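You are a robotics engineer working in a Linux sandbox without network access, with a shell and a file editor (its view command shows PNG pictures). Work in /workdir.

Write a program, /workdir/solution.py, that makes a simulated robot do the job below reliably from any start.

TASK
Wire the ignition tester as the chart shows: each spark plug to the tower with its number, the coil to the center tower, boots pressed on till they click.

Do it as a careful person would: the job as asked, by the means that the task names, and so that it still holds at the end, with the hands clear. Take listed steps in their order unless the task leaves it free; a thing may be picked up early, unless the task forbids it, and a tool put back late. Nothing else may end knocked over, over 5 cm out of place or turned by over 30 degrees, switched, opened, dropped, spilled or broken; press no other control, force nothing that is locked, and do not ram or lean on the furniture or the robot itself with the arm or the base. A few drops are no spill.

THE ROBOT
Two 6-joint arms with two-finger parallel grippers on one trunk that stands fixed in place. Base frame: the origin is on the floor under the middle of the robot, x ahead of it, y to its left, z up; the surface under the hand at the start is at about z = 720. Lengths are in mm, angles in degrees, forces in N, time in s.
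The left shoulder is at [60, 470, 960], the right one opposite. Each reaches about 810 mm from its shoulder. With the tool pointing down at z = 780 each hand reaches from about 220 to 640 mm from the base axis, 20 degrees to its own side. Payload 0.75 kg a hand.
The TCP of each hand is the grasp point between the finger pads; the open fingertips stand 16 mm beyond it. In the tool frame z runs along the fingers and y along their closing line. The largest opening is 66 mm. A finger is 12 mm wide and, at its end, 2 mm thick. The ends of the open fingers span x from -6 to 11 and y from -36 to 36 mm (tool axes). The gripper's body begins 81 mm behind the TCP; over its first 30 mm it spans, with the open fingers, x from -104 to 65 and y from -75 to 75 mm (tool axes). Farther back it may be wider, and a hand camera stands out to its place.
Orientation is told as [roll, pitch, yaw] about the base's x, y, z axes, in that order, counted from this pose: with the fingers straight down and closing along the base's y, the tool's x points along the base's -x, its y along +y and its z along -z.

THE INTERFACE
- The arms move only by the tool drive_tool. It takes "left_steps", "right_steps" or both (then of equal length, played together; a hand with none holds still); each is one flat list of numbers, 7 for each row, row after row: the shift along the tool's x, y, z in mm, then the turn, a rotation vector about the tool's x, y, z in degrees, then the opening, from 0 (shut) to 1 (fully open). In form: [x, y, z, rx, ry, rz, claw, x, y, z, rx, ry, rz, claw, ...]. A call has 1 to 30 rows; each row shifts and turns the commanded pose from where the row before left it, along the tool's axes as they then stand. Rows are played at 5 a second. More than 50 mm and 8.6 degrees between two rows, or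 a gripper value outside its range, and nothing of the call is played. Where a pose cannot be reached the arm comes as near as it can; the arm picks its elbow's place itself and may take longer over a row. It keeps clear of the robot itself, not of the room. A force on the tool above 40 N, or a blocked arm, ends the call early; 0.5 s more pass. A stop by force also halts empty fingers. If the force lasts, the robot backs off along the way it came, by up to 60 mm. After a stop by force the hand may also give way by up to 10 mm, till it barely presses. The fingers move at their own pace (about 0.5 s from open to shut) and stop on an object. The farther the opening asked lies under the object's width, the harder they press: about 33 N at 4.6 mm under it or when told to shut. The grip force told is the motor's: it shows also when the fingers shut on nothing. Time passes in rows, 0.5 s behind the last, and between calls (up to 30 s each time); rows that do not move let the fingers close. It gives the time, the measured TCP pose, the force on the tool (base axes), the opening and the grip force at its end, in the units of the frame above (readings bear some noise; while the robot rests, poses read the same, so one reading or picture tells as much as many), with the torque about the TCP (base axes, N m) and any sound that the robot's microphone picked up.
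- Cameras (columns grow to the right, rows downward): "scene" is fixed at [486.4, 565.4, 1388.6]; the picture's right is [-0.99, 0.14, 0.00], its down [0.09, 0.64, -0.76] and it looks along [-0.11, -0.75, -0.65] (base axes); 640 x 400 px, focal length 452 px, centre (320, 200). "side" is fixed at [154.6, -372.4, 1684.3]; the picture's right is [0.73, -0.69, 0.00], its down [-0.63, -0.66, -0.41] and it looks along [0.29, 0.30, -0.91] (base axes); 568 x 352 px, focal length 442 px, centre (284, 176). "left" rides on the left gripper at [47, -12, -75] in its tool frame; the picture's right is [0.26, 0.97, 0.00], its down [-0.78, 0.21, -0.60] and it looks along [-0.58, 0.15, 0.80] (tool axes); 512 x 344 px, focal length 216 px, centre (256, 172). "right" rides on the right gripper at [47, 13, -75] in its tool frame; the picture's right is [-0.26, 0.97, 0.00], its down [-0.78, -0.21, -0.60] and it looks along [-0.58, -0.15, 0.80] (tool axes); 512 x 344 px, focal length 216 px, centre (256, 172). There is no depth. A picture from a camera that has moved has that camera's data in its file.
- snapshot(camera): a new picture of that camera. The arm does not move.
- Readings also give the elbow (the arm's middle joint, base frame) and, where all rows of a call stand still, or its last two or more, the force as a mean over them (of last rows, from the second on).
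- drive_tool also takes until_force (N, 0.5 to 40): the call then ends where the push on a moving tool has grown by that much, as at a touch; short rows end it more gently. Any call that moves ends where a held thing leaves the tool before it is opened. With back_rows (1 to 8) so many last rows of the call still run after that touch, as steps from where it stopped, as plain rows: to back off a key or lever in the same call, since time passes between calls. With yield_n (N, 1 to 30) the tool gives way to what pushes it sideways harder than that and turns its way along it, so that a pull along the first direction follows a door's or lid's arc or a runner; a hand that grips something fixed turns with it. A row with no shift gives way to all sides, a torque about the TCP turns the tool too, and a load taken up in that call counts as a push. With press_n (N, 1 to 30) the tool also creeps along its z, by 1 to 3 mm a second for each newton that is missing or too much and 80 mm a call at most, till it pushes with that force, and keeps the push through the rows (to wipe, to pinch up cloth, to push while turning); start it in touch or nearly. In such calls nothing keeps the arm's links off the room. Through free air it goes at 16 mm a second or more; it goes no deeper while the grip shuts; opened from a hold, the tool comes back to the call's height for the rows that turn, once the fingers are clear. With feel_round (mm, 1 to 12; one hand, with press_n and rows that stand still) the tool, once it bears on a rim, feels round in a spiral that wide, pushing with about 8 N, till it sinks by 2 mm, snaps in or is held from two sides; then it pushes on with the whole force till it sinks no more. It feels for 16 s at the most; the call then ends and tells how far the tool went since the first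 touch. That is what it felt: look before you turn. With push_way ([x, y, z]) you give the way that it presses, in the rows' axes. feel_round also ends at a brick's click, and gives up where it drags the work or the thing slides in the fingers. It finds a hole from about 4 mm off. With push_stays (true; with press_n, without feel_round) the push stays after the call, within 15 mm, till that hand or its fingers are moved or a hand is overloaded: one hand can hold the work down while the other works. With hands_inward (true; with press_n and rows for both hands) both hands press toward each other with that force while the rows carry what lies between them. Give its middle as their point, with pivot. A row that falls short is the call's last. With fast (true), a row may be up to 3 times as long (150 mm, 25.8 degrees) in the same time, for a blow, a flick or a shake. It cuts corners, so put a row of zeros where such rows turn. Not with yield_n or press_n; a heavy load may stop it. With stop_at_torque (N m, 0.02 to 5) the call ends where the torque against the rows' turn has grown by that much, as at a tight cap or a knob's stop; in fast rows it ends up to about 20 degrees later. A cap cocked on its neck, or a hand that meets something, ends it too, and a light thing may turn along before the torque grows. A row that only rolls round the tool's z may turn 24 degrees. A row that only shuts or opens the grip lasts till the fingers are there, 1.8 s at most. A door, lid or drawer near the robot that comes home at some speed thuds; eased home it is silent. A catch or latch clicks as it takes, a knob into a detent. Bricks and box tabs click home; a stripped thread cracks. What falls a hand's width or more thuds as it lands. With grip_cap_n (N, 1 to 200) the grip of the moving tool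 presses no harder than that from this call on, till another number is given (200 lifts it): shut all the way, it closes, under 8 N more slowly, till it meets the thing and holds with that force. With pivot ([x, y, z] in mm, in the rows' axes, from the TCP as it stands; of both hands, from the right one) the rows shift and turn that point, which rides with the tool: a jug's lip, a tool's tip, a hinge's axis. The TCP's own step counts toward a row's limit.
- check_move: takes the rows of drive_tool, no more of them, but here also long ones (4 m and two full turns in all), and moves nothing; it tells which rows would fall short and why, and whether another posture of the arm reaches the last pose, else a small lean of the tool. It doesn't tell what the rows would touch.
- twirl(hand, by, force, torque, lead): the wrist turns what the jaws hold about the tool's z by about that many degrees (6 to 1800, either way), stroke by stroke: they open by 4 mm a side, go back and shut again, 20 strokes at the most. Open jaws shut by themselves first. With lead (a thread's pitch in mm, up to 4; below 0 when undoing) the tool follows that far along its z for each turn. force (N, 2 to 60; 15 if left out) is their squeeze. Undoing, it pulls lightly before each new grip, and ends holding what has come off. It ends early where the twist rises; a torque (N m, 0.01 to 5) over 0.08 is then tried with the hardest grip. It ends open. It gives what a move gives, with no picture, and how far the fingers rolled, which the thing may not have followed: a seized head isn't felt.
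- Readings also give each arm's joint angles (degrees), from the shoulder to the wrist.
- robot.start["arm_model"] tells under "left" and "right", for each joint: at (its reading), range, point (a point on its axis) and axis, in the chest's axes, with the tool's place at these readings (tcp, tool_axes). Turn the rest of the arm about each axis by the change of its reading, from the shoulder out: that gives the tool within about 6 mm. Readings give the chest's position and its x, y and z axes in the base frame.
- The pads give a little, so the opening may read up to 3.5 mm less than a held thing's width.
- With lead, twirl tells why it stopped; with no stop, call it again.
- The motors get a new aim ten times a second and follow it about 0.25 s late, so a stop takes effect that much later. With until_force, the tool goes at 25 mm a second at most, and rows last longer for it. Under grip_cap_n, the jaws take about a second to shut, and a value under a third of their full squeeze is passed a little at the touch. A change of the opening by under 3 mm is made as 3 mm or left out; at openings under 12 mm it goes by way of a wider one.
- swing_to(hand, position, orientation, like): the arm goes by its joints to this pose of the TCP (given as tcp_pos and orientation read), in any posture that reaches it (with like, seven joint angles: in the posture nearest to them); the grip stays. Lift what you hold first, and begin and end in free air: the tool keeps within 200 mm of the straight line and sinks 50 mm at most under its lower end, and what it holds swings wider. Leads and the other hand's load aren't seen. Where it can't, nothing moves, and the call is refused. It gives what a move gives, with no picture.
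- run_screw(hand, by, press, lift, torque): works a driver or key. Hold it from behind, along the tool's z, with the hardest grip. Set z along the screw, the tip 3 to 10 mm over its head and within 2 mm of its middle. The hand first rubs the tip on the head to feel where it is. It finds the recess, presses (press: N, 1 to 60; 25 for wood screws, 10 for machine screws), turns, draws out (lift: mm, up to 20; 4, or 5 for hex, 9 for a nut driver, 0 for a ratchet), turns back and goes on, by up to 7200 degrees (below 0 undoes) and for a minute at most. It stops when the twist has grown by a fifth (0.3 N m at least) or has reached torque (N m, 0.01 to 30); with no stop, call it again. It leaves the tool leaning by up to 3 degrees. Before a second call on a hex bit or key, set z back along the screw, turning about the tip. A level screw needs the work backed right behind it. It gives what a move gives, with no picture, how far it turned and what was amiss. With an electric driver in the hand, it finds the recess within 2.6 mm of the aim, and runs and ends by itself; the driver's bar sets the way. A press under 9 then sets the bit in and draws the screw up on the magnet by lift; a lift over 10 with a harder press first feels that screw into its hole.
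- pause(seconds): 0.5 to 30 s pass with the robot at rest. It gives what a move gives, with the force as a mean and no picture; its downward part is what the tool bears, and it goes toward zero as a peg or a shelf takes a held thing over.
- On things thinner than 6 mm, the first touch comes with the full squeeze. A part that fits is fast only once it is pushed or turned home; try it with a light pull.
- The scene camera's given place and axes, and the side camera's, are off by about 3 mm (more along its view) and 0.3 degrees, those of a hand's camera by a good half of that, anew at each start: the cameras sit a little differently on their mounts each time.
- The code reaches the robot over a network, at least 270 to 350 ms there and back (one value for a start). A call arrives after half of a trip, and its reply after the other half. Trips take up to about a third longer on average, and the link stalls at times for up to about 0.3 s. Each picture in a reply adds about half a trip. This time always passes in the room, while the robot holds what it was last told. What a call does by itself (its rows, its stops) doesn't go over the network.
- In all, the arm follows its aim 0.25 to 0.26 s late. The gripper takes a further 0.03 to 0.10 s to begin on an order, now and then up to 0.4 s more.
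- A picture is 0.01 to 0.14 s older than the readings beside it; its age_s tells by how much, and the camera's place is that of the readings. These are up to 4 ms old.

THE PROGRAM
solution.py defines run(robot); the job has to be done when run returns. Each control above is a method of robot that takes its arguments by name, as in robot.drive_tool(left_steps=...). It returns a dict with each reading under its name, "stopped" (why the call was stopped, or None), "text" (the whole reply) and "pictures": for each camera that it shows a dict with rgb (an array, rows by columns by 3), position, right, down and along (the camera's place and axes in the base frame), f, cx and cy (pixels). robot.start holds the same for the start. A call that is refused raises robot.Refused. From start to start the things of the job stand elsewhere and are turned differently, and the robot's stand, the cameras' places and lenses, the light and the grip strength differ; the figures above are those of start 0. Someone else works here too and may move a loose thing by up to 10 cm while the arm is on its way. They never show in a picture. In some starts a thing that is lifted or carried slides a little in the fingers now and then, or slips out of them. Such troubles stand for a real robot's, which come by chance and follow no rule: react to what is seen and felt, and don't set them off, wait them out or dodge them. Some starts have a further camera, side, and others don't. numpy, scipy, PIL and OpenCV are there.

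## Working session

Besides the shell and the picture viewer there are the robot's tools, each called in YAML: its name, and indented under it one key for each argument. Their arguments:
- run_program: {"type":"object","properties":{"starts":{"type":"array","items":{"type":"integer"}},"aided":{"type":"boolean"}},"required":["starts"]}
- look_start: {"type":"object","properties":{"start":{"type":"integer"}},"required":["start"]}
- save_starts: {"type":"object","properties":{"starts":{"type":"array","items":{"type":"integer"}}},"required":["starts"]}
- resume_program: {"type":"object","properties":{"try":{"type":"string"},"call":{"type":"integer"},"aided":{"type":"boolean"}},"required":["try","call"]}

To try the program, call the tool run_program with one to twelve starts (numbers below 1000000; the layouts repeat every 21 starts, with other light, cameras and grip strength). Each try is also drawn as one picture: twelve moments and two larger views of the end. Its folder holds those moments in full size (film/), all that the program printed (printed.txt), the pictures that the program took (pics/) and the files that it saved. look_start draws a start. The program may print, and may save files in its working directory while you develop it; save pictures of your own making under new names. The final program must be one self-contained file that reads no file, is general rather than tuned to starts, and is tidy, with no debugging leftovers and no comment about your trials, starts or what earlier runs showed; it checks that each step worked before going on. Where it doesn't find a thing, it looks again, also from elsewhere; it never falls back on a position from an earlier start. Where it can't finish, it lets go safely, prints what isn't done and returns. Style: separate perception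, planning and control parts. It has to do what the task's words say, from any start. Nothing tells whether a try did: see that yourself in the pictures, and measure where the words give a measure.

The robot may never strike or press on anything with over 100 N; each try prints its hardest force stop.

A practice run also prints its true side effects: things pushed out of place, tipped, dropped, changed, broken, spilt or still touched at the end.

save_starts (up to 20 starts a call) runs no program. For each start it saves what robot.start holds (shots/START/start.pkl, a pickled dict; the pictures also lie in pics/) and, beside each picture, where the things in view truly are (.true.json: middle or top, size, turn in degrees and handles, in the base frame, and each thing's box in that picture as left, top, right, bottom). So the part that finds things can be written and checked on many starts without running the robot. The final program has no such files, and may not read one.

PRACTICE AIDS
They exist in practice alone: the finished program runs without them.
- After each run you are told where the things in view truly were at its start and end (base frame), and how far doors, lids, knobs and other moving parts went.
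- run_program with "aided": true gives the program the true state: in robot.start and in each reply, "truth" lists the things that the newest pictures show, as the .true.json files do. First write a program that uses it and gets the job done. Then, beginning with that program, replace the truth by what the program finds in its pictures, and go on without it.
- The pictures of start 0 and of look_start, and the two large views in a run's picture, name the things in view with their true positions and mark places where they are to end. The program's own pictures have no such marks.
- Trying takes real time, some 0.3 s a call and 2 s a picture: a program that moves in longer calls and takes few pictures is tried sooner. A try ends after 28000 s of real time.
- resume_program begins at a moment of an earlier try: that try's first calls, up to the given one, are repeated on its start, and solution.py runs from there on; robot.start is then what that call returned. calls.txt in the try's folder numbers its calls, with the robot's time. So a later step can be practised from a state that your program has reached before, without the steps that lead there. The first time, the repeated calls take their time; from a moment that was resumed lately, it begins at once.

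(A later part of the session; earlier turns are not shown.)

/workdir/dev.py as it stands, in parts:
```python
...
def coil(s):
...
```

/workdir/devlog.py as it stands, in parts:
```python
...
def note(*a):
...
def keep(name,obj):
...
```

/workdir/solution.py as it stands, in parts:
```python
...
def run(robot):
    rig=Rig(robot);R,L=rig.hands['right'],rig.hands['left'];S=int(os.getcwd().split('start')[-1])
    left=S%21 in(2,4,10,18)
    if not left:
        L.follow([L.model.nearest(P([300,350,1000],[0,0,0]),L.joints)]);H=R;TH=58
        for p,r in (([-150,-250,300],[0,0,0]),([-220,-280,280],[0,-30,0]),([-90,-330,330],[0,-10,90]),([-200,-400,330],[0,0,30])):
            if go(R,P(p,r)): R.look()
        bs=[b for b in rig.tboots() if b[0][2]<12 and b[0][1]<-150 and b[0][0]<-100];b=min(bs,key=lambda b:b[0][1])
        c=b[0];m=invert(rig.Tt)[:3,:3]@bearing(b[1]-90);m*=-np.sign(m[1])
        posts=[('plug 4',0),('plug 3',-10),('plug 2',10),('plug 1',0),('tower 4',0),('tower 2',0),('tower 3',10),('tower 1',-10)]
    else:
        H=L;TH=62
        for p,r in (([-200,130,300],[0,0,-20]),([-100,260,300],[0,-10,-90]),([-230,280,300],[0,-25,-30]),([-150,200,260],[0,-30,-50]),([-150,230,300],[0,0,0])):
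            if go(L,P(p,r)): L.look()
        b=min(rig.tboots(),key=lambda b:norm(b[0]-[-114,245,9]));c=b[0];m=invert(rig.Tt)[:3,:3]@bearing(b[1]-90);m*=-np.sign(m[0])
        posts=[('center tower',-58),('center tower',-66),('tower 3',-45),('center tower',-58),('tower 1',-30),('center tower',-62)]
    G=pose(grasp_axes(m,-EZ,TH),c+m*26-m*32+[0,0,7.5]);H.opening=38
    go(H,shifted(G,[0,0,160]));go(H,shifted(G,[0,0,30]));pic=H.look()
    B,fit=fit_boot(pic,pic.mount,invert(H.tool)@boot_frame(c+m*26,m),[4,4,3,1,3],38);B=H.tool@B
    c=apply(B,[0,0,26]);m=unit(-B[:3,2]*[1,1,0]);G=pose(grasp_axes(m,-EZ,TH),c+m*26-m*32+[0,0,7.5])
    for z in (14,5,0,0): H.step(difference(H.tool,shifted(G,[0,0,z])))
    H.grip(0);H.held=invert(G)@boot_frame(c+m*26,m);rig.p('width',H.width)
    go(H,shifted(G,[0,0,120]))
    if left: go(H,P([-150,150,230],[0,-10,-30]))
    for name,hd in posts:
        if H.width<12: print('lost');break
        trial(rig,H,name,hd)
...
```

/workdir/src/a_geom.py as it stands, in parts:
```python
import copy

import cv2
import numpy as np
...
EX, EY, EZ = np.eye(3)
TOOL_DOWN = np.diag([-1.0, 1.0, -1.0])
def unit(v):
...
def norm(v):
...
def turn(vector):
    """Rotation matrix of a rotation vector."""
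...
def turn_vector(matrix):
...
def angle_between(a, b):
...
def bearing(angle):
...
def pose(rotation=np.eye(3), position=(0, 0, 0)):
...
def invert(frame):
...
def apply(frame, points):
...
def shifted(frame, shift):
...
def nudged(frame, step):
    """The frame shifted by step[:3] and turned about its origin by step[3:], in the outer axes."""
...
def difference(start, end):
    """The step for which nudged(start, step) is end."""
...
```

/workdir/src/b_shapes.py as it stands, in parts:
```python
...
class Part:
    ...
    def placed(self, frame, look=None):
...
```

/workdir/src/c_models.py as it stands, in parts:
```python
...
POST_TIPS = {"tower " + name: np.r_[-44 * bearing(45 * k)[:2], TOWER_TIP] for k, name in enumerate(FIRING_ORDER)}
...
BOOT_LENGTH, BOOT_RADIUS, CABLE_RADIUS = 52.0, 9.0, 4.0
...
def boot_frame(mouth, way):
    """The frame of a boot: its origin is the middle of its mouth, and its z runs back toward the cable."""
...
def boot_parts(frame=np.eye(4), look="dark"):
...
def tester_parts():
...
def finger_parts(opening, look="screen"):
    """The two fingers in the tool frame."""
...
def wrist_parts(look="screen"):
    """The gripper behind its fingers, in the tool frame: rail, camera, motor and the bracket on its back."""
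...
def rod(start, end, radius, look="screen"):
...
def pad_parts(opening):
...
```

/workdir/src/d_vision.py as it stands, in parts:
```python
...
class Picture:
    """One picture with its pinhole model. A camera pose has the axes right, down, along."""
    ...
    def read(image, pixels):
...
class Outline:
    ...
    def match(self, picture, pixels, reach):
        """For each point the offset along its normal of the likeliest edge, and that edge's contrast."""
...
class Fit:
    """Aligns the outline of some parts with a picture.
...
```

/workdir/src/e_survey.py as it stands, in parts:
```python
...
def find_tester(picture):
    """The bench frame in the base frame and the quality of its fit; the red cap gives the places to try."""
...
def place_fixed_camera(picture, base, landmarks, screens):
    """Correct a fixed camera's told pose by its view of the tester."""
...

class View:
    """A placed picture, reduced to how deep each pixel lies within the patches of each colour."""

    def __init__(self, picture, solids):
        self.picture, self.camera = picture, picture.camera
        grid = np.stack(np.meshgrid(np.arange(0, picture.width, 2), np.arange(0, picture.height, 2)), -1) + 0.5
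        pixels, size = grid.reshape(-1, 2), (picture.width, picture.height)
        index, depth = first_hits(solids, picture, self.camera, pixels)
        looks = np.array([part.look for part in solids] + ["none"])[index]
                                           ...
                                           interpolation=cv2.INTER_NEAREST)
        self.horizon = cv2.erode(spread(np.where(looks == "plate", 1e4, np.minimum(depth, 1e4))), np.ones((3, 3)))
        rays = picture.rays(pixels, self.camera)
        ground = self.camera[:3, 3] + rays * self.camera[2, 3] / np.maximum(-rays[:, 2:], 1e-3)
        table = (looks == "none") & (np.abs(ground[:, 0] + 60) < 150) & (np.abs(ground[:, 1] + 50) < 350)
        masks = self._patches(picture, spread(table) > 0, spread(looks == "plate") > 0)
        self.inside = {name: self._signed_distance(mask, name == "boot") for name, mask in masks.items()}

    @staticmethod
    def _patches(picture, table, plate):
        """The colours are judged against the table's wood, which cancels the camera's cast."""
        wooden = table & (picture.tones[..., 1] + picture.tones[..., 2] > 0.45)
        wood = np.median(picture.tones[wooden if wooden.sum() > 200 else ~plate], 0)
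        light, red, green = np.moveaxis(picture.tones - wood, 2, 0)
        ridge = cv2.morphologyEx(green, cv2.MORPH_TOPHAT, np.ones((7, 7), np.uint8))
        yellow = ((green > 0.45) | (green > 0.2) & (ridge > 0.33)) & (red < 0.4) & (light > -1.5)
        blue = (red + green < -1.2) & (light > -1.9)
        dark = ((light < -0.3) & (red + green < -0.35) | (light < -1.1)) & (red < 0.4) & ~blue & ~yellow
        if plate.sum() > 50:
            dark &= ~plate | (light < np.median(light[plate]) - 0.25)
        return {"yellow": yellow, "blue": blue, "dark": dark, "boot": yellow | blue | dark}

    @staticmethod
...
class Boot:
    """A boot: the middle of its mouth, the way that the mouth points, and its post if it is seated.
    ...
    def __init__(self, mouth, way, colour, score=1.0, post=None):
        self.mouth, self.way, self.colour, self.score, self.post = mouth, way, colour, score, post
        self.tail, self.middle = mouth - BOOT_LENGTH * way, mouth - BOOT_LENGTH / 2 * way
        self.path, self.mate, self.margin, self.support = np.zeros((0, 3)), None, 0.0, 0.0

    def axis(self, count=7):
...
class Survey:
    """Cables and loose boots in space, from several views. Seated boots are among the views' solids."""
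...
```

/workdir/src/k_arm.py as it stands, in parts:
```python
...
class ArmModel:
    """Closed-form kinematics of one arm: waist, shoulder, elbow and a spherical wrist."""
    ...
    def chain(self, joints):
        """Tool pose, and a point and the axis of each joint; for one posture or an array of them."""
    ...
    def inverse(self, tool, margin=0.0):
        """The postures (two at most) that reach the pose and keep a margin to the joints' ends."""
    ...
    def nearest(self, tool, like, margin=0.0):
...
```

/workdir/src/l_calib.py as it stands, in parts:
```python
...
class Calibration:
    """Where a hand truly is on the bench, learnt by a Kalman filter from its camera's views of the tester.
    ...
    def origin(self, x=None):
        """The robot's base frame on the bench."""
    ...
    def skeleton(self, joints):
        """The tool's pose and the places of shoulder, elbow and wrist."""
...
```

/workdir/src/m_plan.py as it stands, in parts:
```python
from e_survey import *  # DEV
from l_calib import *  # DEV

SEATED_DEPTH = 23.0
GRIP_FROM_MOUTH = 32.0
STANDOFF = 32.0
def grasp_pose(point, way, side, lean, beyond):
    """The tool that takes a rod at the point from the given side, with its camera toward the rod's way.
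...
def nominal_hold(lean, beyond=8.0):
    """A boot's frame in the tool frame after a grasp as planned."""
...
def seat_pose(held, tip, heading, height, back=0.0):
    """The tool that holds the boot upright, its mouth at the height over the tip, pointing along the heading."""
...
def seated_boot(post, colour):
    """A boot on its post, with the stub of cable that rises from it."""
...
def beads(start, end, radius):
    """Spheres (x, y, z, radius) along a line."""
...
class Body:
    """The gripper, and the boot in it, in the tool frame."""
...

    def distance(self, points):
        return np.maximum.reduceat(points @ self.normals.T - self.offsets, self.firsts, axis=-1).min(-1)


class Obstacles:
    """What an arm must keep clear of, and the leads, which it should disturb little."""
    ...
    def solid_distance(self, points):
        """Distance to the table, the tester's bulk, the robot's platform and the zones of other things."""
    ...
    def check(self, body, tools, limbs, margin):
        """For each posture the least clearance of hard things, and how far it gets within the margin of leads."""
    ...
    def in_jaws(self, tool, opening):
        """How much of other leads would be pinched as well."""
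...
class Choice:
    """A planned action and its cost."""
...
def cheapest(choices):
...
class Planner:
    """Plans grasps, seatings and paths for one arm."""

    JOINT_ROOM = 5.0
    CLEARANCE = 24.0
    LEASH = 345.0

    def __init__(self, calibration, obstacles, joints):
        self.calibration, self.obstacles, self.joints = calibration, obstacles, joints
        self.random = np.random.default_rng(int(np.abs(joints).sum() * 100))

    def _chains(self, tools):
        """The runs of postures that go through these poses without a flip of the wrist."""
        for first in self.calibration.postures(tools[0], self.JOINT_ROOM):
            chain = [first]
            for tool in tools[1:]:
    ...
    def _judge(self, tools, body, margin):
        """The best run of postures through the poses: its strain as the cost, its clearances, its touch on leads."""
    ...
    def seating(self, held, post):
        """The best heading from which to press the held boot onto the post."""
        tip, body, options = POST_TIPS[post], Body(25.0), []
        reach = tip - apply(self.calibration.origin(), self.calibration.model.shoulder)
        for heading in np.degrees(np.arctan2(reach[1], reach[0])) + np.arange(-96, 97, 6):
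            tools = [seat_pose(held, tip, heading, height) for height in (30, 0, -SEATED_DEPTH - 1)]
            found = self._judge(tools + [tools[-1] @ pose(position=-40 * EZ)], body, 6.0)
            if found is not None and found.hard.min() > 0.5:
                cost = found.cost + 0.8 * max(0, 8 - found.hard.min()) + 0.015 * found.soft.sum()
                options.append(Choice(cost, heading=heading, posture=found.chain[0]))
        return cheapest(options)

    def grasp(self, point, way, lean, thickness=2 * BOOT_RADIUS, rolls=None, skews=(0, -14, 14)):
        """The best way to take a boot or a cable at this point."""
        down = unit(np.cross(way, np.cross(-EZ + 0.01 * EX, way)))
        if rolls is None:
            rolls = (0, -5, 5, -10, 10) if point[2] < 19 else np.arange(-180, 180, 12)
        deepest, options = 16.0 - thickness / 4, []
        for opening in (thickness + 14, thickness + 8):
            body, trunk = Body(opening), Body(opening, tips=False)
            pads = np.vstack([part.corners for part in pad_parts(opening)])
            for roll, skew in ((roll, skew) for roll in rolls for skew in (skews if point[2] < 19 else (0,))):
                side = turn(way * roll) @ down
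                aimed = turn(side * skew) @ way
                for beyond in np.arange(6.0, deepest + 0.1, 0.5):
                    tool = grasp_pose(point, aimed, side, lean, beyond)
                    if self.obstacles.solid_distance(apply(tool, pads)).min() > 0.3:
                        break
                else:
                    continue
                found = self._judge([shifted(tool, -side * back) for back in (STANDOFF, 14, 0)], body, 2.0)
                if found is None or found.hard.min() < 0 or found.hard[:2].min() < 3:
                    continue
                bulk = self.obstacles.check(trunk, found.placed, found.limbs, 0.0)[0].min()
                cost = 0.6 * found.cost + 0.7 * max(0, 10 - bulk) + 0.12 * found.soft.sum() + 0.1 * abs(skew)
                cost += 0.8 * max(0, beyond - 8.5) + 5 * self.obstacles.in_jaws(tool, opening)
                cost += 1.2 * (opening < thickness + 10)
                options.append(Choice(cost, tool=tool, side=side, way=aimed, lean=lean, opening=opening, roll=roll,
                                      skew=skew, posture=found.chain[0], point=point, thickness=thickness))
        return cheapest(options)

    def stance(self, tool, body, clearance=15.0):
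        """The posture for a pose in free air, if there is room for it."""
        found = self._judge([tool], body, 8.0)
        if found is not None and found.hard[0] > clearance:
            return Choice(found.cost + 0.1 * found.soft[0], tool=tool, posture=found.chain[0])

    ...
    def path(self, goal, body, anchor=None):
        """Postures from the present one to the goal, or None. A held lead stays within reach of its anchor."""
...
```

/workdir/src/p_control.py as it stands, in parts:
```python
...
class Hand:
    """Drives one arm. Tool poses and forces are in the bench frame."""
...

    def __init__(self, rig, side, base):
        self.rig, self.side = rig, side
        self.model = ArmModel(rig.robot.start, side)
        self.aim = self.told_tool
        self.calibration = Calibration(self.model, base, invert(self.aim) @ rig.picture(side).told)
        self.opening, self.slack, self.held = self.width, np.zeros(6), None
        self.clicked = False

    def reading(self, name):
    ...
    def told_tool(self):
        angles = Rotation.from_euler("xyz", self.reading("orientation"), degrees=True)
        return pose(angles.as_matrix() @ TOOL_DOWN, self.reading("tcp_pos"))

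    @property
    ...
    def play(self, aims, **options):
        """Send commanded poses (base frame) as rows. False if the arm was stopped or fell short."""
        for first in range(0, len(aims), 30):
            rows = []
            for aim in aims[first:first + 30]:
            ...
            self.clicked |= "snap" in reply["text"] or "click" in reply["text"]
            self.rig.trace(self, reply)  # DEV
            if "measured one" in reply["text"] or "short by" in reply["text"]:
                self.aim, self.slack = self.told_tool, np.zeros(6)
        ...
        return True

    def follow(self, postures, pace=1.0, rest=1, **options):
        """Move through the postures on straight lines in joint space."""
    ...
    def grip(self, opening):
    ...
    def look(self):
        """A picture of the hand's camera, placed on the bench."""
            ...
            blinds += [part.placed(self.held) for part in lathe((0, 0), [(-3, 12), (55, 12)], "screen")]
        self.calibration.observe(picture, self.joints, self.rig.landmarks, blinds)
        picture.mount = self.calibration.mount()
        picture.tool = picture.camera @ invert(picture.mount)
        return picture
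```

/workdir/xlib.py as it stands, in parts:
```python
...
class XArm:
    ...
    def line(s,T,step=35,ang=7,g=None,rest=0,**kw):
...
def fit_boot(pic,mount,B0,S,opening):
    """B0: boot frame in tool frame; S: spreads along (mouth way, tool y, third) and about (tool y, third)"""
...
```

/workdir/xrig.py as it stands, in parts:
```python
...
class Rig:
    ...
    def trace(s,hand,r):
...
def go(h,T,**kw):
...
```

```bash
cd /workdir; python - <<'E'
p='/workdir/src/m_plan.py';s=open(p).read()
old=s[s.index("    def grasp(self"):s.index("    def stance(")]
new='''    def grasp_tool(self, point, way, lean, roll, skew, opening, thickness):
        """A grasp that goes as deep as the ground allows, or None if that is too shallow."""
        side = turn(way * roll) @ unit(np.cross(way, np.cross(-EZ + 0.01 * EX, way)))
        way = turn(side * skew) @ way
        pads = np.vstack([part.corners for part in pad_parts(opening)])
        beyond = np.arange(6.0, 16.1 - thickness / 4, 0.5)
        places = apply(grasp_pose(point, way, side, lean, 0), pads) - beyond[:, None, None] * side
        beyond = beyond[self.obstacles.solid_distance(places).min(1) > 0.3]
        if len(beyond):
            cost = 0.8 * max(0, beyond[0] - 17.5 + thickness / 2) + 0.1 * abs(skew)
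            return Choice(cost, tool=grasp_pose(point, way, side, lean, beyond[0]), point=point, way=way, side=side,
                          lean=lean, roll=roll, skew=skew, opening=opening, thickness=thickness, beyond=beyond[0])

    def grasp(self, point, way, lean, thickness=2 * BOOT_RADIUS):
        """The best way to take a boot or a cable at this point."""
        if point[2] < 19:
            turns = [(roll, skew) for roll in (0, -5, 5, -10, 10) for skew in (0, -14, 14)]
        else:
            turns = [(roll, 0) for roll in range(-120, 121, 12)]
        best = None
        for spare, penalty in ((14, 0.0), (8, 1.2), (22, 1.5)):
            body, trunk = Body.bare(thickness + spare), Body.bare(thickness + spare, False)
            for roll, skew in turns:
                plan = self.grasp_tool(point, way, lean, roll, skew, thickness + spare, thickness)
                if plan is None or best is not None and plan.cost + penalty > best.cost:
                    continue
                found = self._judge([shifted(plan.tool, -plan.side * back) for back in (STANDOFF, 14, 0)], body, 2.0)
                if found is None or found.hard.min() < 0 or found.hard[:2].min() < 3:
                    continue
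                room = self.obstacles.check(trunk, found.placed, found.limbs, 0.0)[0].min()
                plan.cost += penalty + 0.5 * found.cost + 0.6 * max(0, 10 - room) + 0.12 * found.soft.sum()
                plan.cost += 5 * self.obstacles.in_jaws(plan.tool, plan.opening)
                plan.posture = found.chain[0]
                best = cheapest([best, plan])
        return best

    def transfers(self, boots, post):
        """For each of the boots the best grasp from which this arm can also seat it, if there is one."""
        seatings = {lean: self.seating(nominal_hold(lean), post) for lean in self.LEANS}
        plans = []
        for boot in boots:
            options = []
            for lean, seating in seatings.items():
                grasp = seating and self.grasp(boot.mouth - GRIP_FROM_MOUTH * boot.way, boot.way, lean)
                if grasp:
                    options.append(Choice(grasp.cost + seating.cost, boot=boot, grasp=grasp, seating=seating))
            plans.append(cheapest(options))
        return plans

    def handles(self, boot):
        """Grasps on a boot or on its cable by which the boot can be moved; each knows how far off it is."""
        spots = [(boot.mouth - GRIP_FROM_MOUTH * boot.way, boot.way, 2 * BOOT_RADIUS, 6.0)]
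        for k in (3, 6, 10, 15, 21):
            if k + 2 < len(boot.path):
                point, way = boot.path[k - 1:k + 2].mean(0), unit(boot.path[k - 2] - boot.path[k + 2])
                if point[2] < 9 and abs(way[2]) < 0.2:
                    point[2], way = CABLE_RADIUS, unit(way * [1, 1, 0])
                spots.append((point, way, 2 * CABLE_RADIUS, BOOT_LENGTH / 2 + k * Survey.STRIDE))
        found = []
        for point, way, thickness, distance in spots:
            for sign in (1, -1):
                grasp = cheapest(self.grasp(point, sign * way, lean, thickness) for lean in (60, 85))
                if grasp:
                    grasp.cost += 0.035 * distance
                    grasp.sign, grasp.distance = sign, distance
                    found.append(grasp)
        return sorted(found, key=lambda grasp: grasp.cost)

    def landings(self, grasp, boot, others, count=260):
        """Places in front of the tester where the boot can be laid down with this grasp, the best first."""
        mate, found = boot.mate, []
        for _ in range(count):
            target = self.random.uniform([-180, -330, BOOT_RADIUS], [-105, 200, BOOT_RADIUS])
            away = target - (mate.middle if mate else boot.middle - 400 * boot.way)
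            flat = turn(EZ * self.random.normal(0, 15)) @ unit(away * [1, 1, 0])
            way = unit(flat - EZ * self.random.uniform(0, 0.7 if mate and mate.post else 0.2))
            side = turn(way * self.random.uniform(-55, 55)) @ unit(np.cross(way, np.cross(-EZ, way)))
            point = target - way * grasp.distance + EZ * (14 - 26 * way[2])
            tool = grasp_pose(point, grasp.sign * way, side, grasp.lean, grasp.beyond)
            low, high = (190, 290) if mate and mate.post else (380, 700)
            cost = 0.05 * max(0, low - norm(away)) + 0.2 * max(0, norm(away) - high)
            cost += 0.012 * norm(turn_vector(tool[:3, :3] @ grasp.tool[:3, :3].T)) + 0.004 * norm(target - boot.middle)
            cost += sum(0.1 * max(0, 70 - norm(other.middle - target)) for other in others + [boot])
            cost += 0.15 * max(0, 25 - norm(self.obstacles.soft[:, :3] - target).min(initial=25))
            stance = self.stance(tool, Body.bare(grasp.opening), 3.0)
            if stance:
                landed = Boot(target + flat * BOOT_LENGTH / 2, flat, boot.colour)
                found.append(Choice(cost + 0.5 * stance.cost, tool=tool, posture=stance.posture, landed=landed))
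        return sorted(found, key=lambda landing: landing.cost)

'''
s=s.replace(old,new)
s=s.replace("    LEASH = 345.0\n","    LEASH = 345.0\n    LEANS = (48, 54, 60, 66)\n")
s=s.replace('''    def distance(self, points):
        return np.maximum.reduceat''','''    @staticmethod
    @functools.lru_cache(maxsize=None)
    def bare(opening, tips=True):
        return Body(opening, tips=tips)

    def distance(self, points):
        return np.maximum.reduceat''')
s=s.replace("Body(25.0), []","Body.bare(25.0), []")
open(p,'w').write(s)
p='/workdir/src/a_geom.py';s=open(p).read()
s=s.replace("import copy\n","import copy\nimport functools\n")
s+='''

def tool_pose(position, orientation):
    """The pose of a tool from its place and its roll, pitch and yaw."""
    return pose(Rotation.from_euler("xyz", orientation, degrees=True).as_matrix() @ TOOL_DOWN, position)
'''
open(p,'w').write(s)
p='/workdir/src/e_survey.py';s=open(p).read()
s=s.replace('''class View:''','''def fit_boot(picture, guess, spread, opening):
    """A boot's frame in the tool frame from a hand's picture, and the quality of the fit.

    The spread gives the doubt of the guess: along the boot, along the closing line, across both,
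    and its turns about the last two.
    """
    way, middle = -guess[:3, 2], pose(position=EZ * BOOT_LENGTH / 2)
    axes = np.stack([way, unit(np.cross(np.cross(way, EY), way)), unit(np.cross(way, EY))], 1)

    def frame(x):
        step = x * spread
        return nudged(guess @ middle, np.r_[axes @ step[:3], axes[:, 1:] @ step[3:]]) @ invert(middle)

    blinds = [part.placed(invert(picture.mount)) for part in finger_parts(opening)]
    fit = Fit(picture, boot_parts(), lambda x: invert(frame(x)) @ picture.mount, 5, blinds)
    return frame(fit.x), fit.quality if fit.count >= 20 else 0.0


class View:''')
s=s.replace('''        self.mouth, self.way, self.colour, self.score, self.post = mouth, way, colour, score, post
        self.tail, self.middle = mouth - BOOT_LENGTH * way, mouth - BOOT_LENGTH / 2 * way
        self.path, self.mate, self.margin, self.support = np.zeros((0, 3)), None, 0.0, 0.0
''','''        self.colour, self.score, self.post = colour, score, post
        self.path, self.mate, self.margin, self.support = np.zeros((0, 3)), None, 0.0, 0.0
        self.place(mouth, way)

    def place(self, mouth, way):
        """Set the pose; a boot that is nearly flat on the table is taken to lie on it."""
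        middle = mouth - BOOT_LENGTH / 2 * way
        self.lying = middle[2] < BOOT_RADIUS + 3.5 and abs(way[2]) < 0.16
        if self.lying:
            middle, way = np.r_[middle[:2], BOOT_RADIUS], unit(way * [1, 1, 0])
        self.middle, self.way = middle, way
        self.mouth, self.tail = middle + BOOT_LENGTH / 2 * way, middle - BOOT_LENGTH / 2 * way
''')
open(p,'w').write(s)

p='/workdir/src/p_control.py';s=open(p).read()
s=s.replace("from l_calib import *  # DEV\n",'''from m_plan import *  # DEV


class Setback(Exception):
    """A step did not work; the job goes on from a new look."""
''')
s=s.replace('''    def __init__(self, rig, side, base):
        self.rig, self.side = rig, side
        self.model = ArmModel(rig.robot.start, side)
        self.aim = self.told_tool
        self.calibration = Calibration(self.model, base, invert(self.aim) @ rig.picture(side).told)
        self.opening, self.slack, self.held = self.width, np.zeros(6), None
        self.clicked = False
''','''    def __init__(self, rig, side):
        self.rig, self.side = rig, side
        self.model = ArmModel(rig.robot.start, side)
        self.aim = self.told_tool
        self.told_mount = invert(self.aim) @ rig.picture(side).told
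        self.calibration = Calibration(self.model, np.eye(4), self.told_mount)
        self.opening, self.slack, self.held = self.width, np.zeros(6), None
        self.clicked = False
''')
s=s.replace('''        angles = Rotation.from_euler("xyz", self.reading("orientation"), degrees=True)
        return pose(angles.as_matrix() @ TOOL_DOWN, self.reading("tcp_pos"))
''','''        return tool_pose(self.reading("tcp_pos"), self.reading("orientation"))
''')
s=s.replace('''            self.rig.trace(self, reply)  # DEV
''','''            extra = [l for l in reply["text"].split("\\n") if not l.startswith(("t:", "left_", "right_", "chest", "stops so far", self.side + " joints allow"))]  # DEV
            sys.modules["devlog"].T[0] = reply["t"]  # DEV
            if extra: note("   !", extra)  # DEV
''')
s=s.replace("self.rig.landmarks, blinds)","self.rig.landmarks(), blinds)")
s=s.replace('''        picture.tool = picture.camera @ invert(picture.mount)
        return picture
''','''        picture.tool = picture.camera @ invert(picture.mount)
        note("look", self.side, picture.placed, picture.fit.quality, picture.fit.count, picture.fit.x @ picture.fit.x)  # DEV
        return picture

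    def glide(self, tool, **options):
        """Go to a near pose on a straight line."""
        start = self.tool
        step = difference(start, tool)
        count = int(max(norm(step[:3]) / 30, norm(step[3:]) / 10)) + 1
        postures = [self.joints]
        for k in range(1, count + 1):
            postures.append(self.calibration.posture(nudged(start, step * k / count), postures[-1], 2.0))
            if postures[-1] is None or np.abs(postures[-1] - postures[-2]).max() > 70:
                postures.pop()
                break
        sag = np.clip(self.aimed_joints - postures[0] - self.slack, -1.5, 1.5)
        done = len(postures) > 1 and self.follow([q + sag for q in postures[1:]], 0.6, **options)
        return done and len(postures) > count

    def spheres(self):
        """The arm as an obstacle for the other one."""
        tool, (shoulder, elbow, wrist) = self.calibration.skeleton(self.joints)
        return np.vstack([beads(shoulder, elbow, 75), beads(elbow, wrist, 50), beads(wrist, tool[:3, 3], 45),
                          np.r_[apply(tool, [-20, 0, -90]), 105]])

    def solids(self):
        """The arm as it hides things from other cameras."""
        tool, (shoulder, elbow, wrist) = self.calibration.skeleton(self.joints)
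        hand = [part.placed(tool) for part in finger_parts(self.width) + wrist_parts()]
        return hand + [rod(shoulder, elbow, 70), rod(elbow, wrist, 45)]


class Rig:
    """The robot with its last readings, and the boots that are seated so far."""

    def __init__(self, robot):
        self.robot, self.readings = robot, robot.start
        self.fixed_cameras = [name for name in ("scene", "side") if name in robot.start["pictures"]]
        self.seated = {"coil": seated_boot("coil", "blue")}
        self.tester = tester_parts()
        self.hands = [Hand(self, "right"), Hand(self, "left")]

    def picture(self, camera):
        return Picture(self.robot.snapshot(camera=camera)["pictures"][camera])

    def landmarks(self):
        boots = [boot for boot in self.seated.values() if boot.post != "coil"]
        return self.tester + [part for boot in boots for part in boot_parts(boot_frame(boot.mouth, boot.way))]

    def other(self, hand):
        return self.hands[1 - self.hands.index(hand)]
''')
open(p,'w').write(s)
E
cat > src/q_press.py <<'E'
from p_control import *  # DEV


class Press:
    """Presses the held boot onto a post until it clicks, starting about 30 mm over the tip."""

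    HARDEST = 33.0

    def __init__(self, hand, post, heading):
        self.hand, self.tip, self.heading = hand, POST_TIPS[post], heading
        self.radial = unit((self.tip - hand.calibration.skeleton(hand.joints)[1][0]) * [1, 1, 0])
        self.across = np.cross(EZ, self.radial)
        self.drag, self.load = np.zeros(3), np.zeros(3)

    @property
    def mouth(self):
        """Where the mouth is, from the tip."""
        return apply(self.hand.tool, self.hand.held[:3, 3]) - self.tip

    def error(self, height):
        return difference(self.hand.tool, seat_pose(self.hand.held, self.tip, self.heading, height))

    def run(self):
        for attempt in range(4):
            self.line_up()
            if self.push(attempt):
                return self.unload()
            self.draw_off()
        raise Setback("the boot did not click")

    def move_to(self, height):
        step = self.error(height)
        if abs(self.mouth @ self.across) < 0.8:
            step[:3] += self.across * (self.mouth @ self.across)
        done = self.hand.step(step)
        note("  al", self.mouth, self.error(self.mouth[2])[3:], self.hand.force)  # DEV
        if not done:
            raise Setback("the arm was stopped over the post")

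    def line_up(self):
        """Come down to just over the tip, measuring boot and post in one picture on the way."""
        self.move_to(22)
        self.move_to(13)
        self.drag = self.hand.force * [1, 1, 0]
        if not measure_hold(self.hand).placed:
            raise Setback("the post is not seen where it should be")
        for height in (9, 5.5, 2.5, 1.5, 1.5):
            self.move_to(height)
            mouth = self.mouth
            if mouth[2] < 4 and abs(mouth @ self.radial) < 0.9 and abs(mouth @ self.across) < 1.4:
                break

    def bear(self, advance, extra, sway=0.0):
        """A step in touch: sink, push harder, and give way to what presses from the side."""
        push = 0.6 * (self.hand.force * [1, 1, 0] - 0.6 * self.drag) - EZ * extra + self.radial * sway
        self.load = self.load + push
        upright = 0.6 * self.error(self.mouth[2])[3:]
        done = self.hand.step(np.r_[-EZ * advance, upright], push, free=False, rows=3)
        if not done:
            self.load = np.zeros(3)
        note("  pr", self.mouth, upright / 0.6, self.hand.force, self.load)  # DEV
        return done

    def push(self, attempt):
        hand = self.hand
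        hand.clicked, self.load = False, np.zeros(3)
        hand.step(self.error(-7) * [0.7, 0.7, 1, 0.7, 0.7, 0.7], pace=3)
        gain, stalls = 3.0, 0
        for _ in range(32):
            height, force = self.mouth[2], hand.force[2]
            if hand.clicked:
                if force < 28 and height > 0.7 - SEATED_DEPTH:
                    self.bear(1.5, 1.0)
                return True
            limit = self.HARDEST if height < -9 else 17.0 + 3 * attempt
            stalls += force > limit - 3 and gain < 0.8
            if stalls > (6 if height < -9 else 2) or height < -SEATED_DEPTH - 4 or hand.width < 12:
                break
            extra = min(0.0 if gain > 1.5 else 3.0, limit - force)
            if not self.bear(min(3.0, 1.1 * max(gain, 0.3)), extra, 5.0 * (-1) ** stalls * (stalls > 0)):
                break
            gain = height - self.mouth[2]
        return hand.clicked

    def unload(self):
        self.hand.step(np.zeros(6), -self.load, free=False)
        self.load = np.zeros(3)

    def draw_off(self):
        """Take a boot that has not clicked off the post again."""
        self.unload()
        self.drag = -self.drag
        for _ in range(14):
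            if self.mouth[2] > 0 or self.hand.force[2] < -28 or not self.bear(-4.0, -1.5):
                break
        if self.mouth[2] < -3:
            raise Setback("the boot is stuck on the post")
        self.hand.step(np.r_[EZ * (30 - self.mouth[2]), 0, 0, 0], -self.load)


def measure_hold(hand):
    """Find how the boot sits in the fingers now, and return the picture."""
    if not 14 < hand.width < 20.5:
        raise Setback("the boot is not in the fingers")
    picture = hand.look()
    for spread in ([4, 1, 3, 6, 1.5], [10, 1.5, 6, 18, 3]):
        frame, quality = fit_boot(picture, hand.held, np.array(spread), hand.width)
        note("hold", frame[:3, 3], angle_between(-frame[:3, 2], EZ), quality)  # DEV
        if quality > 0.55:
            hand.held = frame
            return picture
    raise Setback("the boot is not seen in the fingers")
E
cat > src/t_task.py <<'E'
from q_press import *  # DEV

PLUG_ORDER = "3241"
VIEWPOINTS = {
    "right": [([-150, -50, 300], [0, 0, 20]), ([-150, -250, 300], [0, 0, 0]), ([-110, -330, 330], [0, -10, 90])],
    "left": [([-190, 120, 300], [0, 0, -20]), ([-230, 280, 300], [0, -25, -30]), ([-110, 260, 310], [0, -10, -90])]}
FURTHER_VIEWPOINTS = {
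    "right": [([-230, -60, 270], [0, -30, 20]), ([-230, -280, 270], [0, -30, 0]), ([-200, -150, 230], [0, 0, 80])],
    "left": [([-150, 230, 280], [0, 0, 0]), ([-230, 90, 260], [0, -25, -10]), ([-200, 230, 230], [0, 0, -80])]}


class Job:
    """Wires the tester one boot at a time: look, choose, take, press on, let go."""

    ROUNDS = 8

    def __init__(self, robot):
        self.rig = Rig(robot)
        self.loose, self.misses = [], []

    # Looking

    def locate_tester(self):
        """Find the tester with the fixed cameras, else with the hands' cameras from several places."""
        rig = self.rig

        def pictures():
            yield from (rig.picture(name) for name in rig.fixed_cameras)
            for hand in rig.hands:
                hand.follow([self.parked(hand)])
            yield from (rig.picture(name) for name in rig.fixed_cameras)
            for hand in rig.hands:
                sign = np.sign(hand.model.shoulder[1])
                for y, yaw in ((200, -30), (80, -10), (300, -50)):
                    posture = hand.model.nearest(tool_pose([330, sign * y, 1050], [0, -20, sign * yaw]), hand.joints, 5)
                    if posture is not None and hand.follow([posture]):
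                        yield rig.picture(hand.side)
                hand.follow([self.parked(hand)])

        best = None, 0.45
        for picture in pictures():
            best = max(best, find_tester(picture), key=lambda found: found[1])
            note("tester", best[1])  # DEV
            if best[1] > 0.6:
                break
        if best[0] is None:
            raise Setback("the tester is not found")
        for hand in rig.hands:
            hand.calibration = Calibration(hand.model, invert(best[0]), hand.told_mount)

    def survey(self, thorough=False):
        """Look at the bench from both hands and the fixed cameras, and find all leads."""
        rig, views = self.rig, []
        for hand in sorted(rig.hands, key=self.is_parked):
            self.park(rig.other(hand))
            for position, orientation in VIEWPOINTS[hand.side] + FURTHER_VIEWPOINTS[hand.side] * thorough:
                planner, body = self.planner(hand), Body.bare(hand.WIDEST)
                stance = cheapest(planner.stance(tool_pose(np.add(position, shift), orientation), body)
                                  for shift in ([0, 0, 0], [-40, 0, 10], [-40, 0, 50]))
                if stance and self.travel(hand, stance.posture, opening=hand.WIDEST):
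                    picture = hand.look()
                    if picture.placed:
                        solids = [part.placed(picture.tool) for part in finger_parts(hand.width)]
                        views.append(View(picture, rig.landmarks() + solids + rig.other(hand).solids()))
            self.park(hand)
        if len(views) < 3:
            self.locate_tester()
            raise Setback("the hands' cameras did not see the tester where it was")
        arms = [part for hand in rig.hands for part in hand.solids()]
        for name in rig.fixed_cameras:
            picture = rig.picture(name)
            if place_fixed_camera(picture, rig.hands[0].calibration.origin(), rig.landmarks(), arms):
                views.append(View(picture, rig.landmarks() + arms))
        self.loose = Survey(views, list(rig.seated.values())).boots
        A = list(rig.seated.values()) + self.loose  # DEV
        for k, b in enumerate(A): note("  boot", k, b.post or "", b.colour[0], b.middle.round(), b.way * 10, b.score, "mate", A.index(b.mate) if b.mate else "-", b.margin, b.support)  # DEV
        keep("survey", dict(views=[dict(rgb=v.picture.rgb.astype(np.uint8), f=v.picture.focal, c=v.picture.centre, camera=v.camera, horizon=v.horizon.astype(np.float16)) for v in views], boots=A, cal=[h.calibration for h in rig.hands], joints=[h.joints for h in rig.hands]))  # DEV

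    # Moving

    def planner(self, hand, carried=None, wanted=None):
        boots = list(self.rig.seated.values()) + self.loose
        obstacles = Obstacles(hand.calibration.origin(), boots, self.rig.other(hand).spheres(), carried, wanted)
        return Planner(hand.calibration, obstacles, hand.joints)

    @staticmethod
    def parked(hand):
        tool = tool_pose([300, 0.8 * hand.model.shoulder[1], 1060], [0, 0, 0])
        return min(hand.model.inverse(tool), key=lambda q: abs(q[3]))

    def is_parked(self, hand):
        return np.abs(hand.joints - self.parked(hand))[:3].max() < 5

    def park(self, hand):
        if not self.is_parked(hand) and not self.travel(hand, self.parked(hand), opening=hand.WIDEST):
            hand.glide(shifted(hand.tool, [-40, 0, 70]))
            self.travel(hand, self.parked(hand), opening=hand.WIDEST)

    def travel(self, hand, posture, opening=None, carried=None, wanted=None):
        """Go to the posture by a planned path. False if there is none or the arm was stopped."""
        body = Body(max(hand.width, opening or 0), hand.held)
        anchor = carried.mate.tail if carried and carried.mate and carried.mate.post else None
        postures = self.planner(hand, carried, wanted).path(posture, body, anchor)
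        if postures is None:
            return False
        hand.opening = hand.opening if opening is None else opening
        return hand.follow(postures, 0.7 if carried else 1.0)

    # Handling

    def take(self, hand, boot, grasp):
        """Close the fingers on a boot or its cable as planned, and lift it a little."""
        self.misses.append(grasp.point)
        hand.grip(grasp.opening)
        if not self.travel(hand, grasp.posture, wanted=boot):
            raise Setback("the way to the boot is blocked")
        on_boot = grasp.thickness > 2 * CABLE_RADIUS
        if on_boot:
            grasp = self.look_closer(hand, boot, grasp)
        for back in (18, 7, 0, 0):
            step = difference(hand.tool, shifted(grasp.tool, -grasp.side * back))
            if (back or norm(step[:3]) > 1.2) and not hand.step(step):
                raise Setback("the fingers met something")
            note("  down", difference(hand.tool, grasp.tool), hand.force)  # DEV
        hand.grip(0)
        note("width", hand.width)  # DEV
        if not grasp.thickness - 4 < hand.width < grasp.thickness + 1.5:
            raise Setback(f"the fingers closed to {hand.width:.0f} mm")
        if on_boot and grasp.way @ boot.way > 0:
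            hand.held = invert(grasp.tool) @ boot_frame(grasp.point + GRIP_FROM_MOUTH * grasp.way, grasp.way)
        hand.glide(shifted(hand.tool, EZ * 45))
        if hand.width < grasp.thickness - 4:
            raise Setback("the lead slipped out of the fingers")
        self.misses.pop()

    def look_closer(self, hand, boot, grasp):
        """Check from near that the boot is still there, and correct the grasp."""
        picture = hand.look()
        spread = np.array([4, 4, 2, 2, 6] if boot.lying else [4, 4, 4, 6, 6])
        frame, quality = fit_boot(picture, invert(hand.tool) @ boot_frame(boot.mouth, boot.way), spread, hand.width)
        frame = hand.tool @ frame
        note("closer", quality, frame[:3, 3] - boot.mouth, angle_between(-frame[:3, 2], boot.way))  # DEV
        if quality < 0.42:
            raise Setback("the boot is not where it was")
        sign = np.sign(grasp.way @ boot.way)
        boot.place(frame[:3, 3], -frame[:3, 2])
        better = self.planner(hand, wanted=boot).grasp_tool(boot.mouth - GRIP_FROM_MOUTH * boot.way, sign * boot.way,
                                                            grasp.lean, grasp.roll, grasp.skew, grasp.opening,
                                                            grasp.thickness)
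        if better is None or norm(difference(grasp.tool, better.tool)[3:]) > 25:
            raise Setback("the boot lies otherwise than it seemed")
        return better

    def let_go(self, hand, away):
        """Open the fingers and draw them off."""
        hand.held = None
        hand.grip(max(hand.width + 11, 22))
        for shift in away:
            hand.glide(shifted(hand.tool, shift))

    def seat(self, hand, boot, post):
        """Carry the held boot to the post, press it on and let go."""
        for _ in range(3):
            before = hand.held
            seating = self.planner(hand, carried=boot).seating(hand.held, post)
            if seating is None or not self.travel(hand, seating.posture, carried=boot):
                raise Setback(f"the way to {post} is blocked")
            note("seating", seating.heading, seating.cost, hand.joints)  # DEV
            measure_hold(hand)
            if norm(before[:3, 3] - hand.held[:3, 3]) < 7 and angle_between(before[:3, 2], hand.held[:3, 2]) < 6:
                break
        try:
            Press(hand, post, seating.heading).run()
        finally:
            if hand.clicked:
                self.rig.seated[post] = seated_boot(post, boot.colour)
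                self.loose = [other for other in self.loose if other not in (boot, boot.mate)]
                for other in self.rig.seated.values():
                    if other is boot.mate:
                        other.path, other.mate = seated_boot(other.post, other.colour).path, None
                self.let_go(hand, [-45 * hand.tool[:3, 2], -60 * bearing(seating.heading)])
                hand.clicked = False

    def lay_down(self, hand, boot, landing):
        above = hand.calibration.posture(shifted(landing.tool, EZ * 40), landing.posture)
        if not self.travel(hand, landing.posture if above is None else above, carried=boot):
            raise Setback("the way to a free place is blocked")
        hand.glide(landing.tool)
        self.let_go(hand, [-30 * hand.tool[:3, 2] + 30 * EZ])

    def recover(self, hand, boot=None, grasp=None):
        """Get a hand empty and away from the leads, laying down what it holds."""
        tool = hand.tool
        on_post = hand.held is not None and any(
            norm(apply(tool, hand.held[:3, 3]) - tip + EZ * 14) < 15 for tip in POST_TIPS.values())
        if boot is not None and hand.opening == 0 and hand.width > 4 and tool[2, 3] > 45 and not on_post:
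            grasp.sign, grasp.distance = getattr(grasp, "sign", 1), getattr(grasp, "distance", 6.0)
            others = [other for other in self.loose if other is not boot]
            for landing in self.planner(hand, carried=boot).landings(grasp, boot, others)[:3]:
                try:
                    return self.lay_down(hand, boot, landing)
                except Setback:
                    continue
        if hand.width < 45:
            self.let_go(hand, [-30 * hand.tool[:3, 2] + 15 * EZ])

    # Deciding

    def candidates(self, anchor):
        """The loose boots that may go on next: the other end of the anchor's lead, or ends of unused leads."""
        if anchor == "coil":
            blue = [boot for boot in self.loose if boot.colour == "blue"]
            return [boot for boot in blue if boot.mate] or [boot for boot in blue if boot.score > 0.8]
        if anchor is not None:
            boot = self.rig.seated[anchor]
            sure = boot.mate in self.loose and boot.margin > 3.5 and boot.support > 0.7
            return [boot.mate] if sure else []
        return [boot for boot in self.loose if boot.colour == "yellow" and boot.mate in self.loose]

    def reluctance(self, boot, anchor):
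        """What speaks against taking this boot, apart from the grasp."""
        cost = 4.0 * sum(norm(miss - boot.middle) < 20 for miss in self.misses) + 10 * (1 - boot.score)
        if anchor is None:
            cost += 7 * (boot.middle[1] > boot.mate.middle[1]) - 0.02 * boot.mate.middle[0]
            for other in self.loose:
                if other not in (boot, boot.mate):
                    apart = boot.path[:, None] - other.path
                    crossing = norm(apart[..., :2]) < 6
                    cost += np.clip(-0.4 * apart[..., 2][crossing].mean(), 0, 1.5) if crossing.any() else 0
        return cost

    def choose_transfer(self, boots, post, anchor):
        plans = []
        for hand in self.rig.hands:
            for boot in boots:
                plan = self.planner(hand, wanted=boot).transfers([boot], post)[0]
                if plan:
                    note("  option", hand.side, boot.middle.round(), plan.grasp.cost, plan.seating.cost, self.reluctance(boot, anchor), plan.grasp.lean, plan.grasp.roll, plan.grasp.skew, plan.grasp.opening, plan.seating.heading)  # DEV
                    plan.hand, plan.cost = hand, plan.cost + self.reluctance(boot, anchor)
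                    plans.append(plan)
        return cheapest(plans)

    def choose_shift(self, boots, post, anchor):
        """A move that brings one of the boots to where an arm can take it and seat it."""
        plans = []
        for boot in sorted(boots, key=lambda boot: self.reluctance(boot, anchor))[:3]:
            others = [other for other in self.loose if other is not boot]
            takers = [self.planner(hand, carried=boot) for hand in self.rig.hands]
            for hand in self.rig.hands:
                for grasp in self.planner(hand, wanted=boot).handles(boot)[:3]:
                    missed = 4.0 * sum(norm(miss - grasp.point) < 15 for miss in self.misses)
                    landings = self.planner(hand, carried=boot).landings(grasp, boot, others)[:6]
                    landed = [landing.landed for landing in landings]
                    for landing, *onward in zip(landings, *(taker.transfers(landed, post) for taker in takers)):
                        cost = grasp.cost + missed + landing.cost + min((p.cost for p in onward if p), default=25)
                        plans.append(Choice(cost, hand=hand, boot=boot, grasp=grasp, landing=landing))
        return cheapest(plans)

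    def connect(self, post, anchor):
        """Seat one boot on the post. True once it has clicked."""
        self.misses, shifts, thorough = [], 0, False
        for _ in range(self.ROUNDS):
            plan = None
            try:
                self.survey(thorough)
                boots = self.candidates(anchor)
                thorough = not boots
                if not boots:
                    raise Setback("the boot for it is not found")
                plan = self.choose_transfer(boots, post, anchor)
                if plan is None or plan.cost > 16 + 8 * shifts:
                    plan = self.choose_shift(boots, post, anchor) or plan
                if plan is None:
                    thorough = True
                    raise Setback("the boot for it is out of reach")
                note("plan", post, plan.hand.side, plan.boot.middle.round(), plan.cost, plan.landing.landed.middle if hasattr(plan, "landing") else "", plan.grasp.point)  # DEV
                self.take(plan.hand, plan.boot, plan.grasp)
                if hasattr(plan, "landing"):
                    self.lay_down(plan.hand, plan.boot, plan.landing)
                    shifts += 1
                else:
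                    self.seat(plan.hand, plan.boot, post)
            except (Setback, self.rig.robot.Refused) as setback:
                print(f"{post}: {setback}")
                note("SETBACK", post, setback)  # DEV
                if plan is not None and post not in self.rig.seated:
                    self.recover(plan.hand, plan.boot, plan.grasp)
            if post in self.rig.seated:
                return True
        return False

    def steps(self):
        """(post, anchor) pairs: far towers first; the coil's lead last, unless no arm could then get at the center."""
        steps = [step for k in PLUG_ORDER for step in ((f"plug {k}", None), (f"tower {k}", f"plug {k}"))]
        for place in range(len(steps), 0, -2):
            boots = [seated_boot(post, "yellow") for post, _ in steps[:place]]
            costs = []
            for hand in self.rig.hands:
                obstacles = Obstacles(hand.calibration.origin(), boots, np.zeros((0, 4)))
                planner = Planner(hand.calibration, obstacles, hand.joints)
                costs += [planner.seating(nominal_hold(lean), "center tower") for lean in planner.LEANS]
            note("center at", place, [c and round(float(c.cost), 1) for c in costs])  # DEV
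            if cheapest(costs) and cheapest(costs).cost < 7:
                break
        return steps[:place] + [("center tower", "coil")] + steps[place:]

    def run(self):
        self.locate_tester()
        steps = self.steps()
        for post, anchor in steps:
            if anchor is None or anchor in self.rig.seated:
                self.connect(post, anchor)
        for hand in self.rig.hands:
            self.park(hand)
        return [post for post, _ in steps if post not in self.rig.seated]


def run(robot):
    try:
        missing = Job(robot).run()
        print("Not done: no boot on " + ", ".join(missing) if missing else "Done: all nine boots clicked home.")
    except Setback as setback:
        print(f"Not done: {setback}")
E
cat > build.py <<'E'
import glob,re,sys
final='final' in sys.argv
out=[]
for f in sorted(glob.glob('/workdir/src/*.py')):
    ls=[l for l in open(f).read().split('\n') if not (l.endswith('# DEV') and (final or re.match(r'from [a-z]_\w+ import \*',l)))]
    out.append('\n'.join(ls).strip('\n'))
open('/workdir/solution.py','w').write('\n\n\n'.join(out)+'\n')
E
python build.py; export OMP_NUM_THREADS=1 OPENBLAS_NUM_THREADS=1; cat > t22.py <<'E'
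import sys,pickle,time; sys.path[:0]=['/workdir/src','/workdir']
from t_task import *
from dev import coil
for s in range(20):
    st=pickle.load(open(f'shots/{s}/start.pkl','rb'));c,yaw=coil(s);Tt=pose(turn(EZ*np.degrees(yaw)),[*c,720])@pose(position=[0,-150,0]);o=[]
    for cam in('scene','side'):
        t=time.time();T,q=find_tester(Picture(st['pictures'][cam]));o+=[cam,'%.2f %.1fs'%(q,time.time()-t),None if T is None else difference(Tt,T)[[0,1,2,5]]]
    print(s,*o)
E
python t22.py
```

```text
0 scene 0.61 3.7s [-4.5  1.7 -1.3 -0.1] side 0.63 3.6s [ 2.1 -2.6 -0.2  0. ]
1 scene 0.68 0.3s [3.4 2.6 1.4 0.3] side 0.79 0.3s [0.7 2.7 2.9 0.3]
2 scene 0.71 0.3s [-2.5  7.7  1.7  0.2] side 0.76 0.3s [-2.9  3.7  0.   0.1]
3 scene 0.71 0.3s [-0.3  0.   3.4  0.1] side 0.00 0.0s None
4 scene 0.66 2.0s [ 3.4  0.3 -1.5 -0.6] side 0.61 2.9s [ 1.1  3.   0.9 -0.2]
5 scene 0.68 0.3s [ 2.7  7.1  2.1 -0.4] side 0.56 1.7s [-5.8 -3.7  0.2 -0.4]
6 scene 0.67 0.3s [-2.3  1.7 -1.1 -0.7] side 0.66 1.8s [-4.5  2.3 -0.1 -0.7]
7 scene 0.74 0.3s [-5.7  5.2 -5.5 -0.1] side 0.63 1.6s [-0.9 -0.4  1.2 -0.2]
8 scene 0.70 0.3s [ 0.9  0.9  4.8 -0.4] side 0.67 0.3s [ 4.7 -2.8  2.1  0.1]
9 scene 0.69 0.3s [-0.5 -1.  -0.3 -0.1] side 0.29 1.5s [167.5 -93.   -1.7   1.8]
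10 scene 0.64 1.8s [-1.3 -1.3 -1.3 -0.5] side 0.68 0.2s [ 2.  -1.  -0.1 -0.3]
11 scene 0.68 0.3s [ 0.  -1.8 -0.6  0.2] side 0.71 0.3s [-0.8  0.7  0.2  0.1]
12 scene 0.74 0.4s [ 1.3  4.3  0.  -0.7] side 0.72 0.3s [-3.   5.7  2.2 -0.3]
13 scene 0.69 0.3s [-3.1  0.6  0.1  0.4] side 0.80 0.3s [ 3.4 -0.4  0.8  0.5]
14 scene 0.69 0.3s [ 0.2  2.7 -0.1  0.1] side 0.00 0.0s None
15 scene 0.67 0.3s [ 3.3 -3.1  0.6 -0.3] side 0.68 0.3s [ 0.2 -1.5  3.2 -0.2]
16 scene 0.69 0.3s [-2.1  0.7  3.8 -0.4] side 0.70 0.3s [-6.4 -1.7 -0.6 -0.2]
17 scene 0.71 2.3s [6.1 0.5 0.2 0.4] side 0.62 3.7s [2.3 2.  0.9 0.2]
18 scene 0.67 0.3s [-0.5  6.8  2.2  0.3] side 0.00 0.0s None
19 scene 0.71 0.3s [-0.4  4.5  0.4  0.2] side 0.68 0.2s [-1.1  4.6  0.4  0.3]
```

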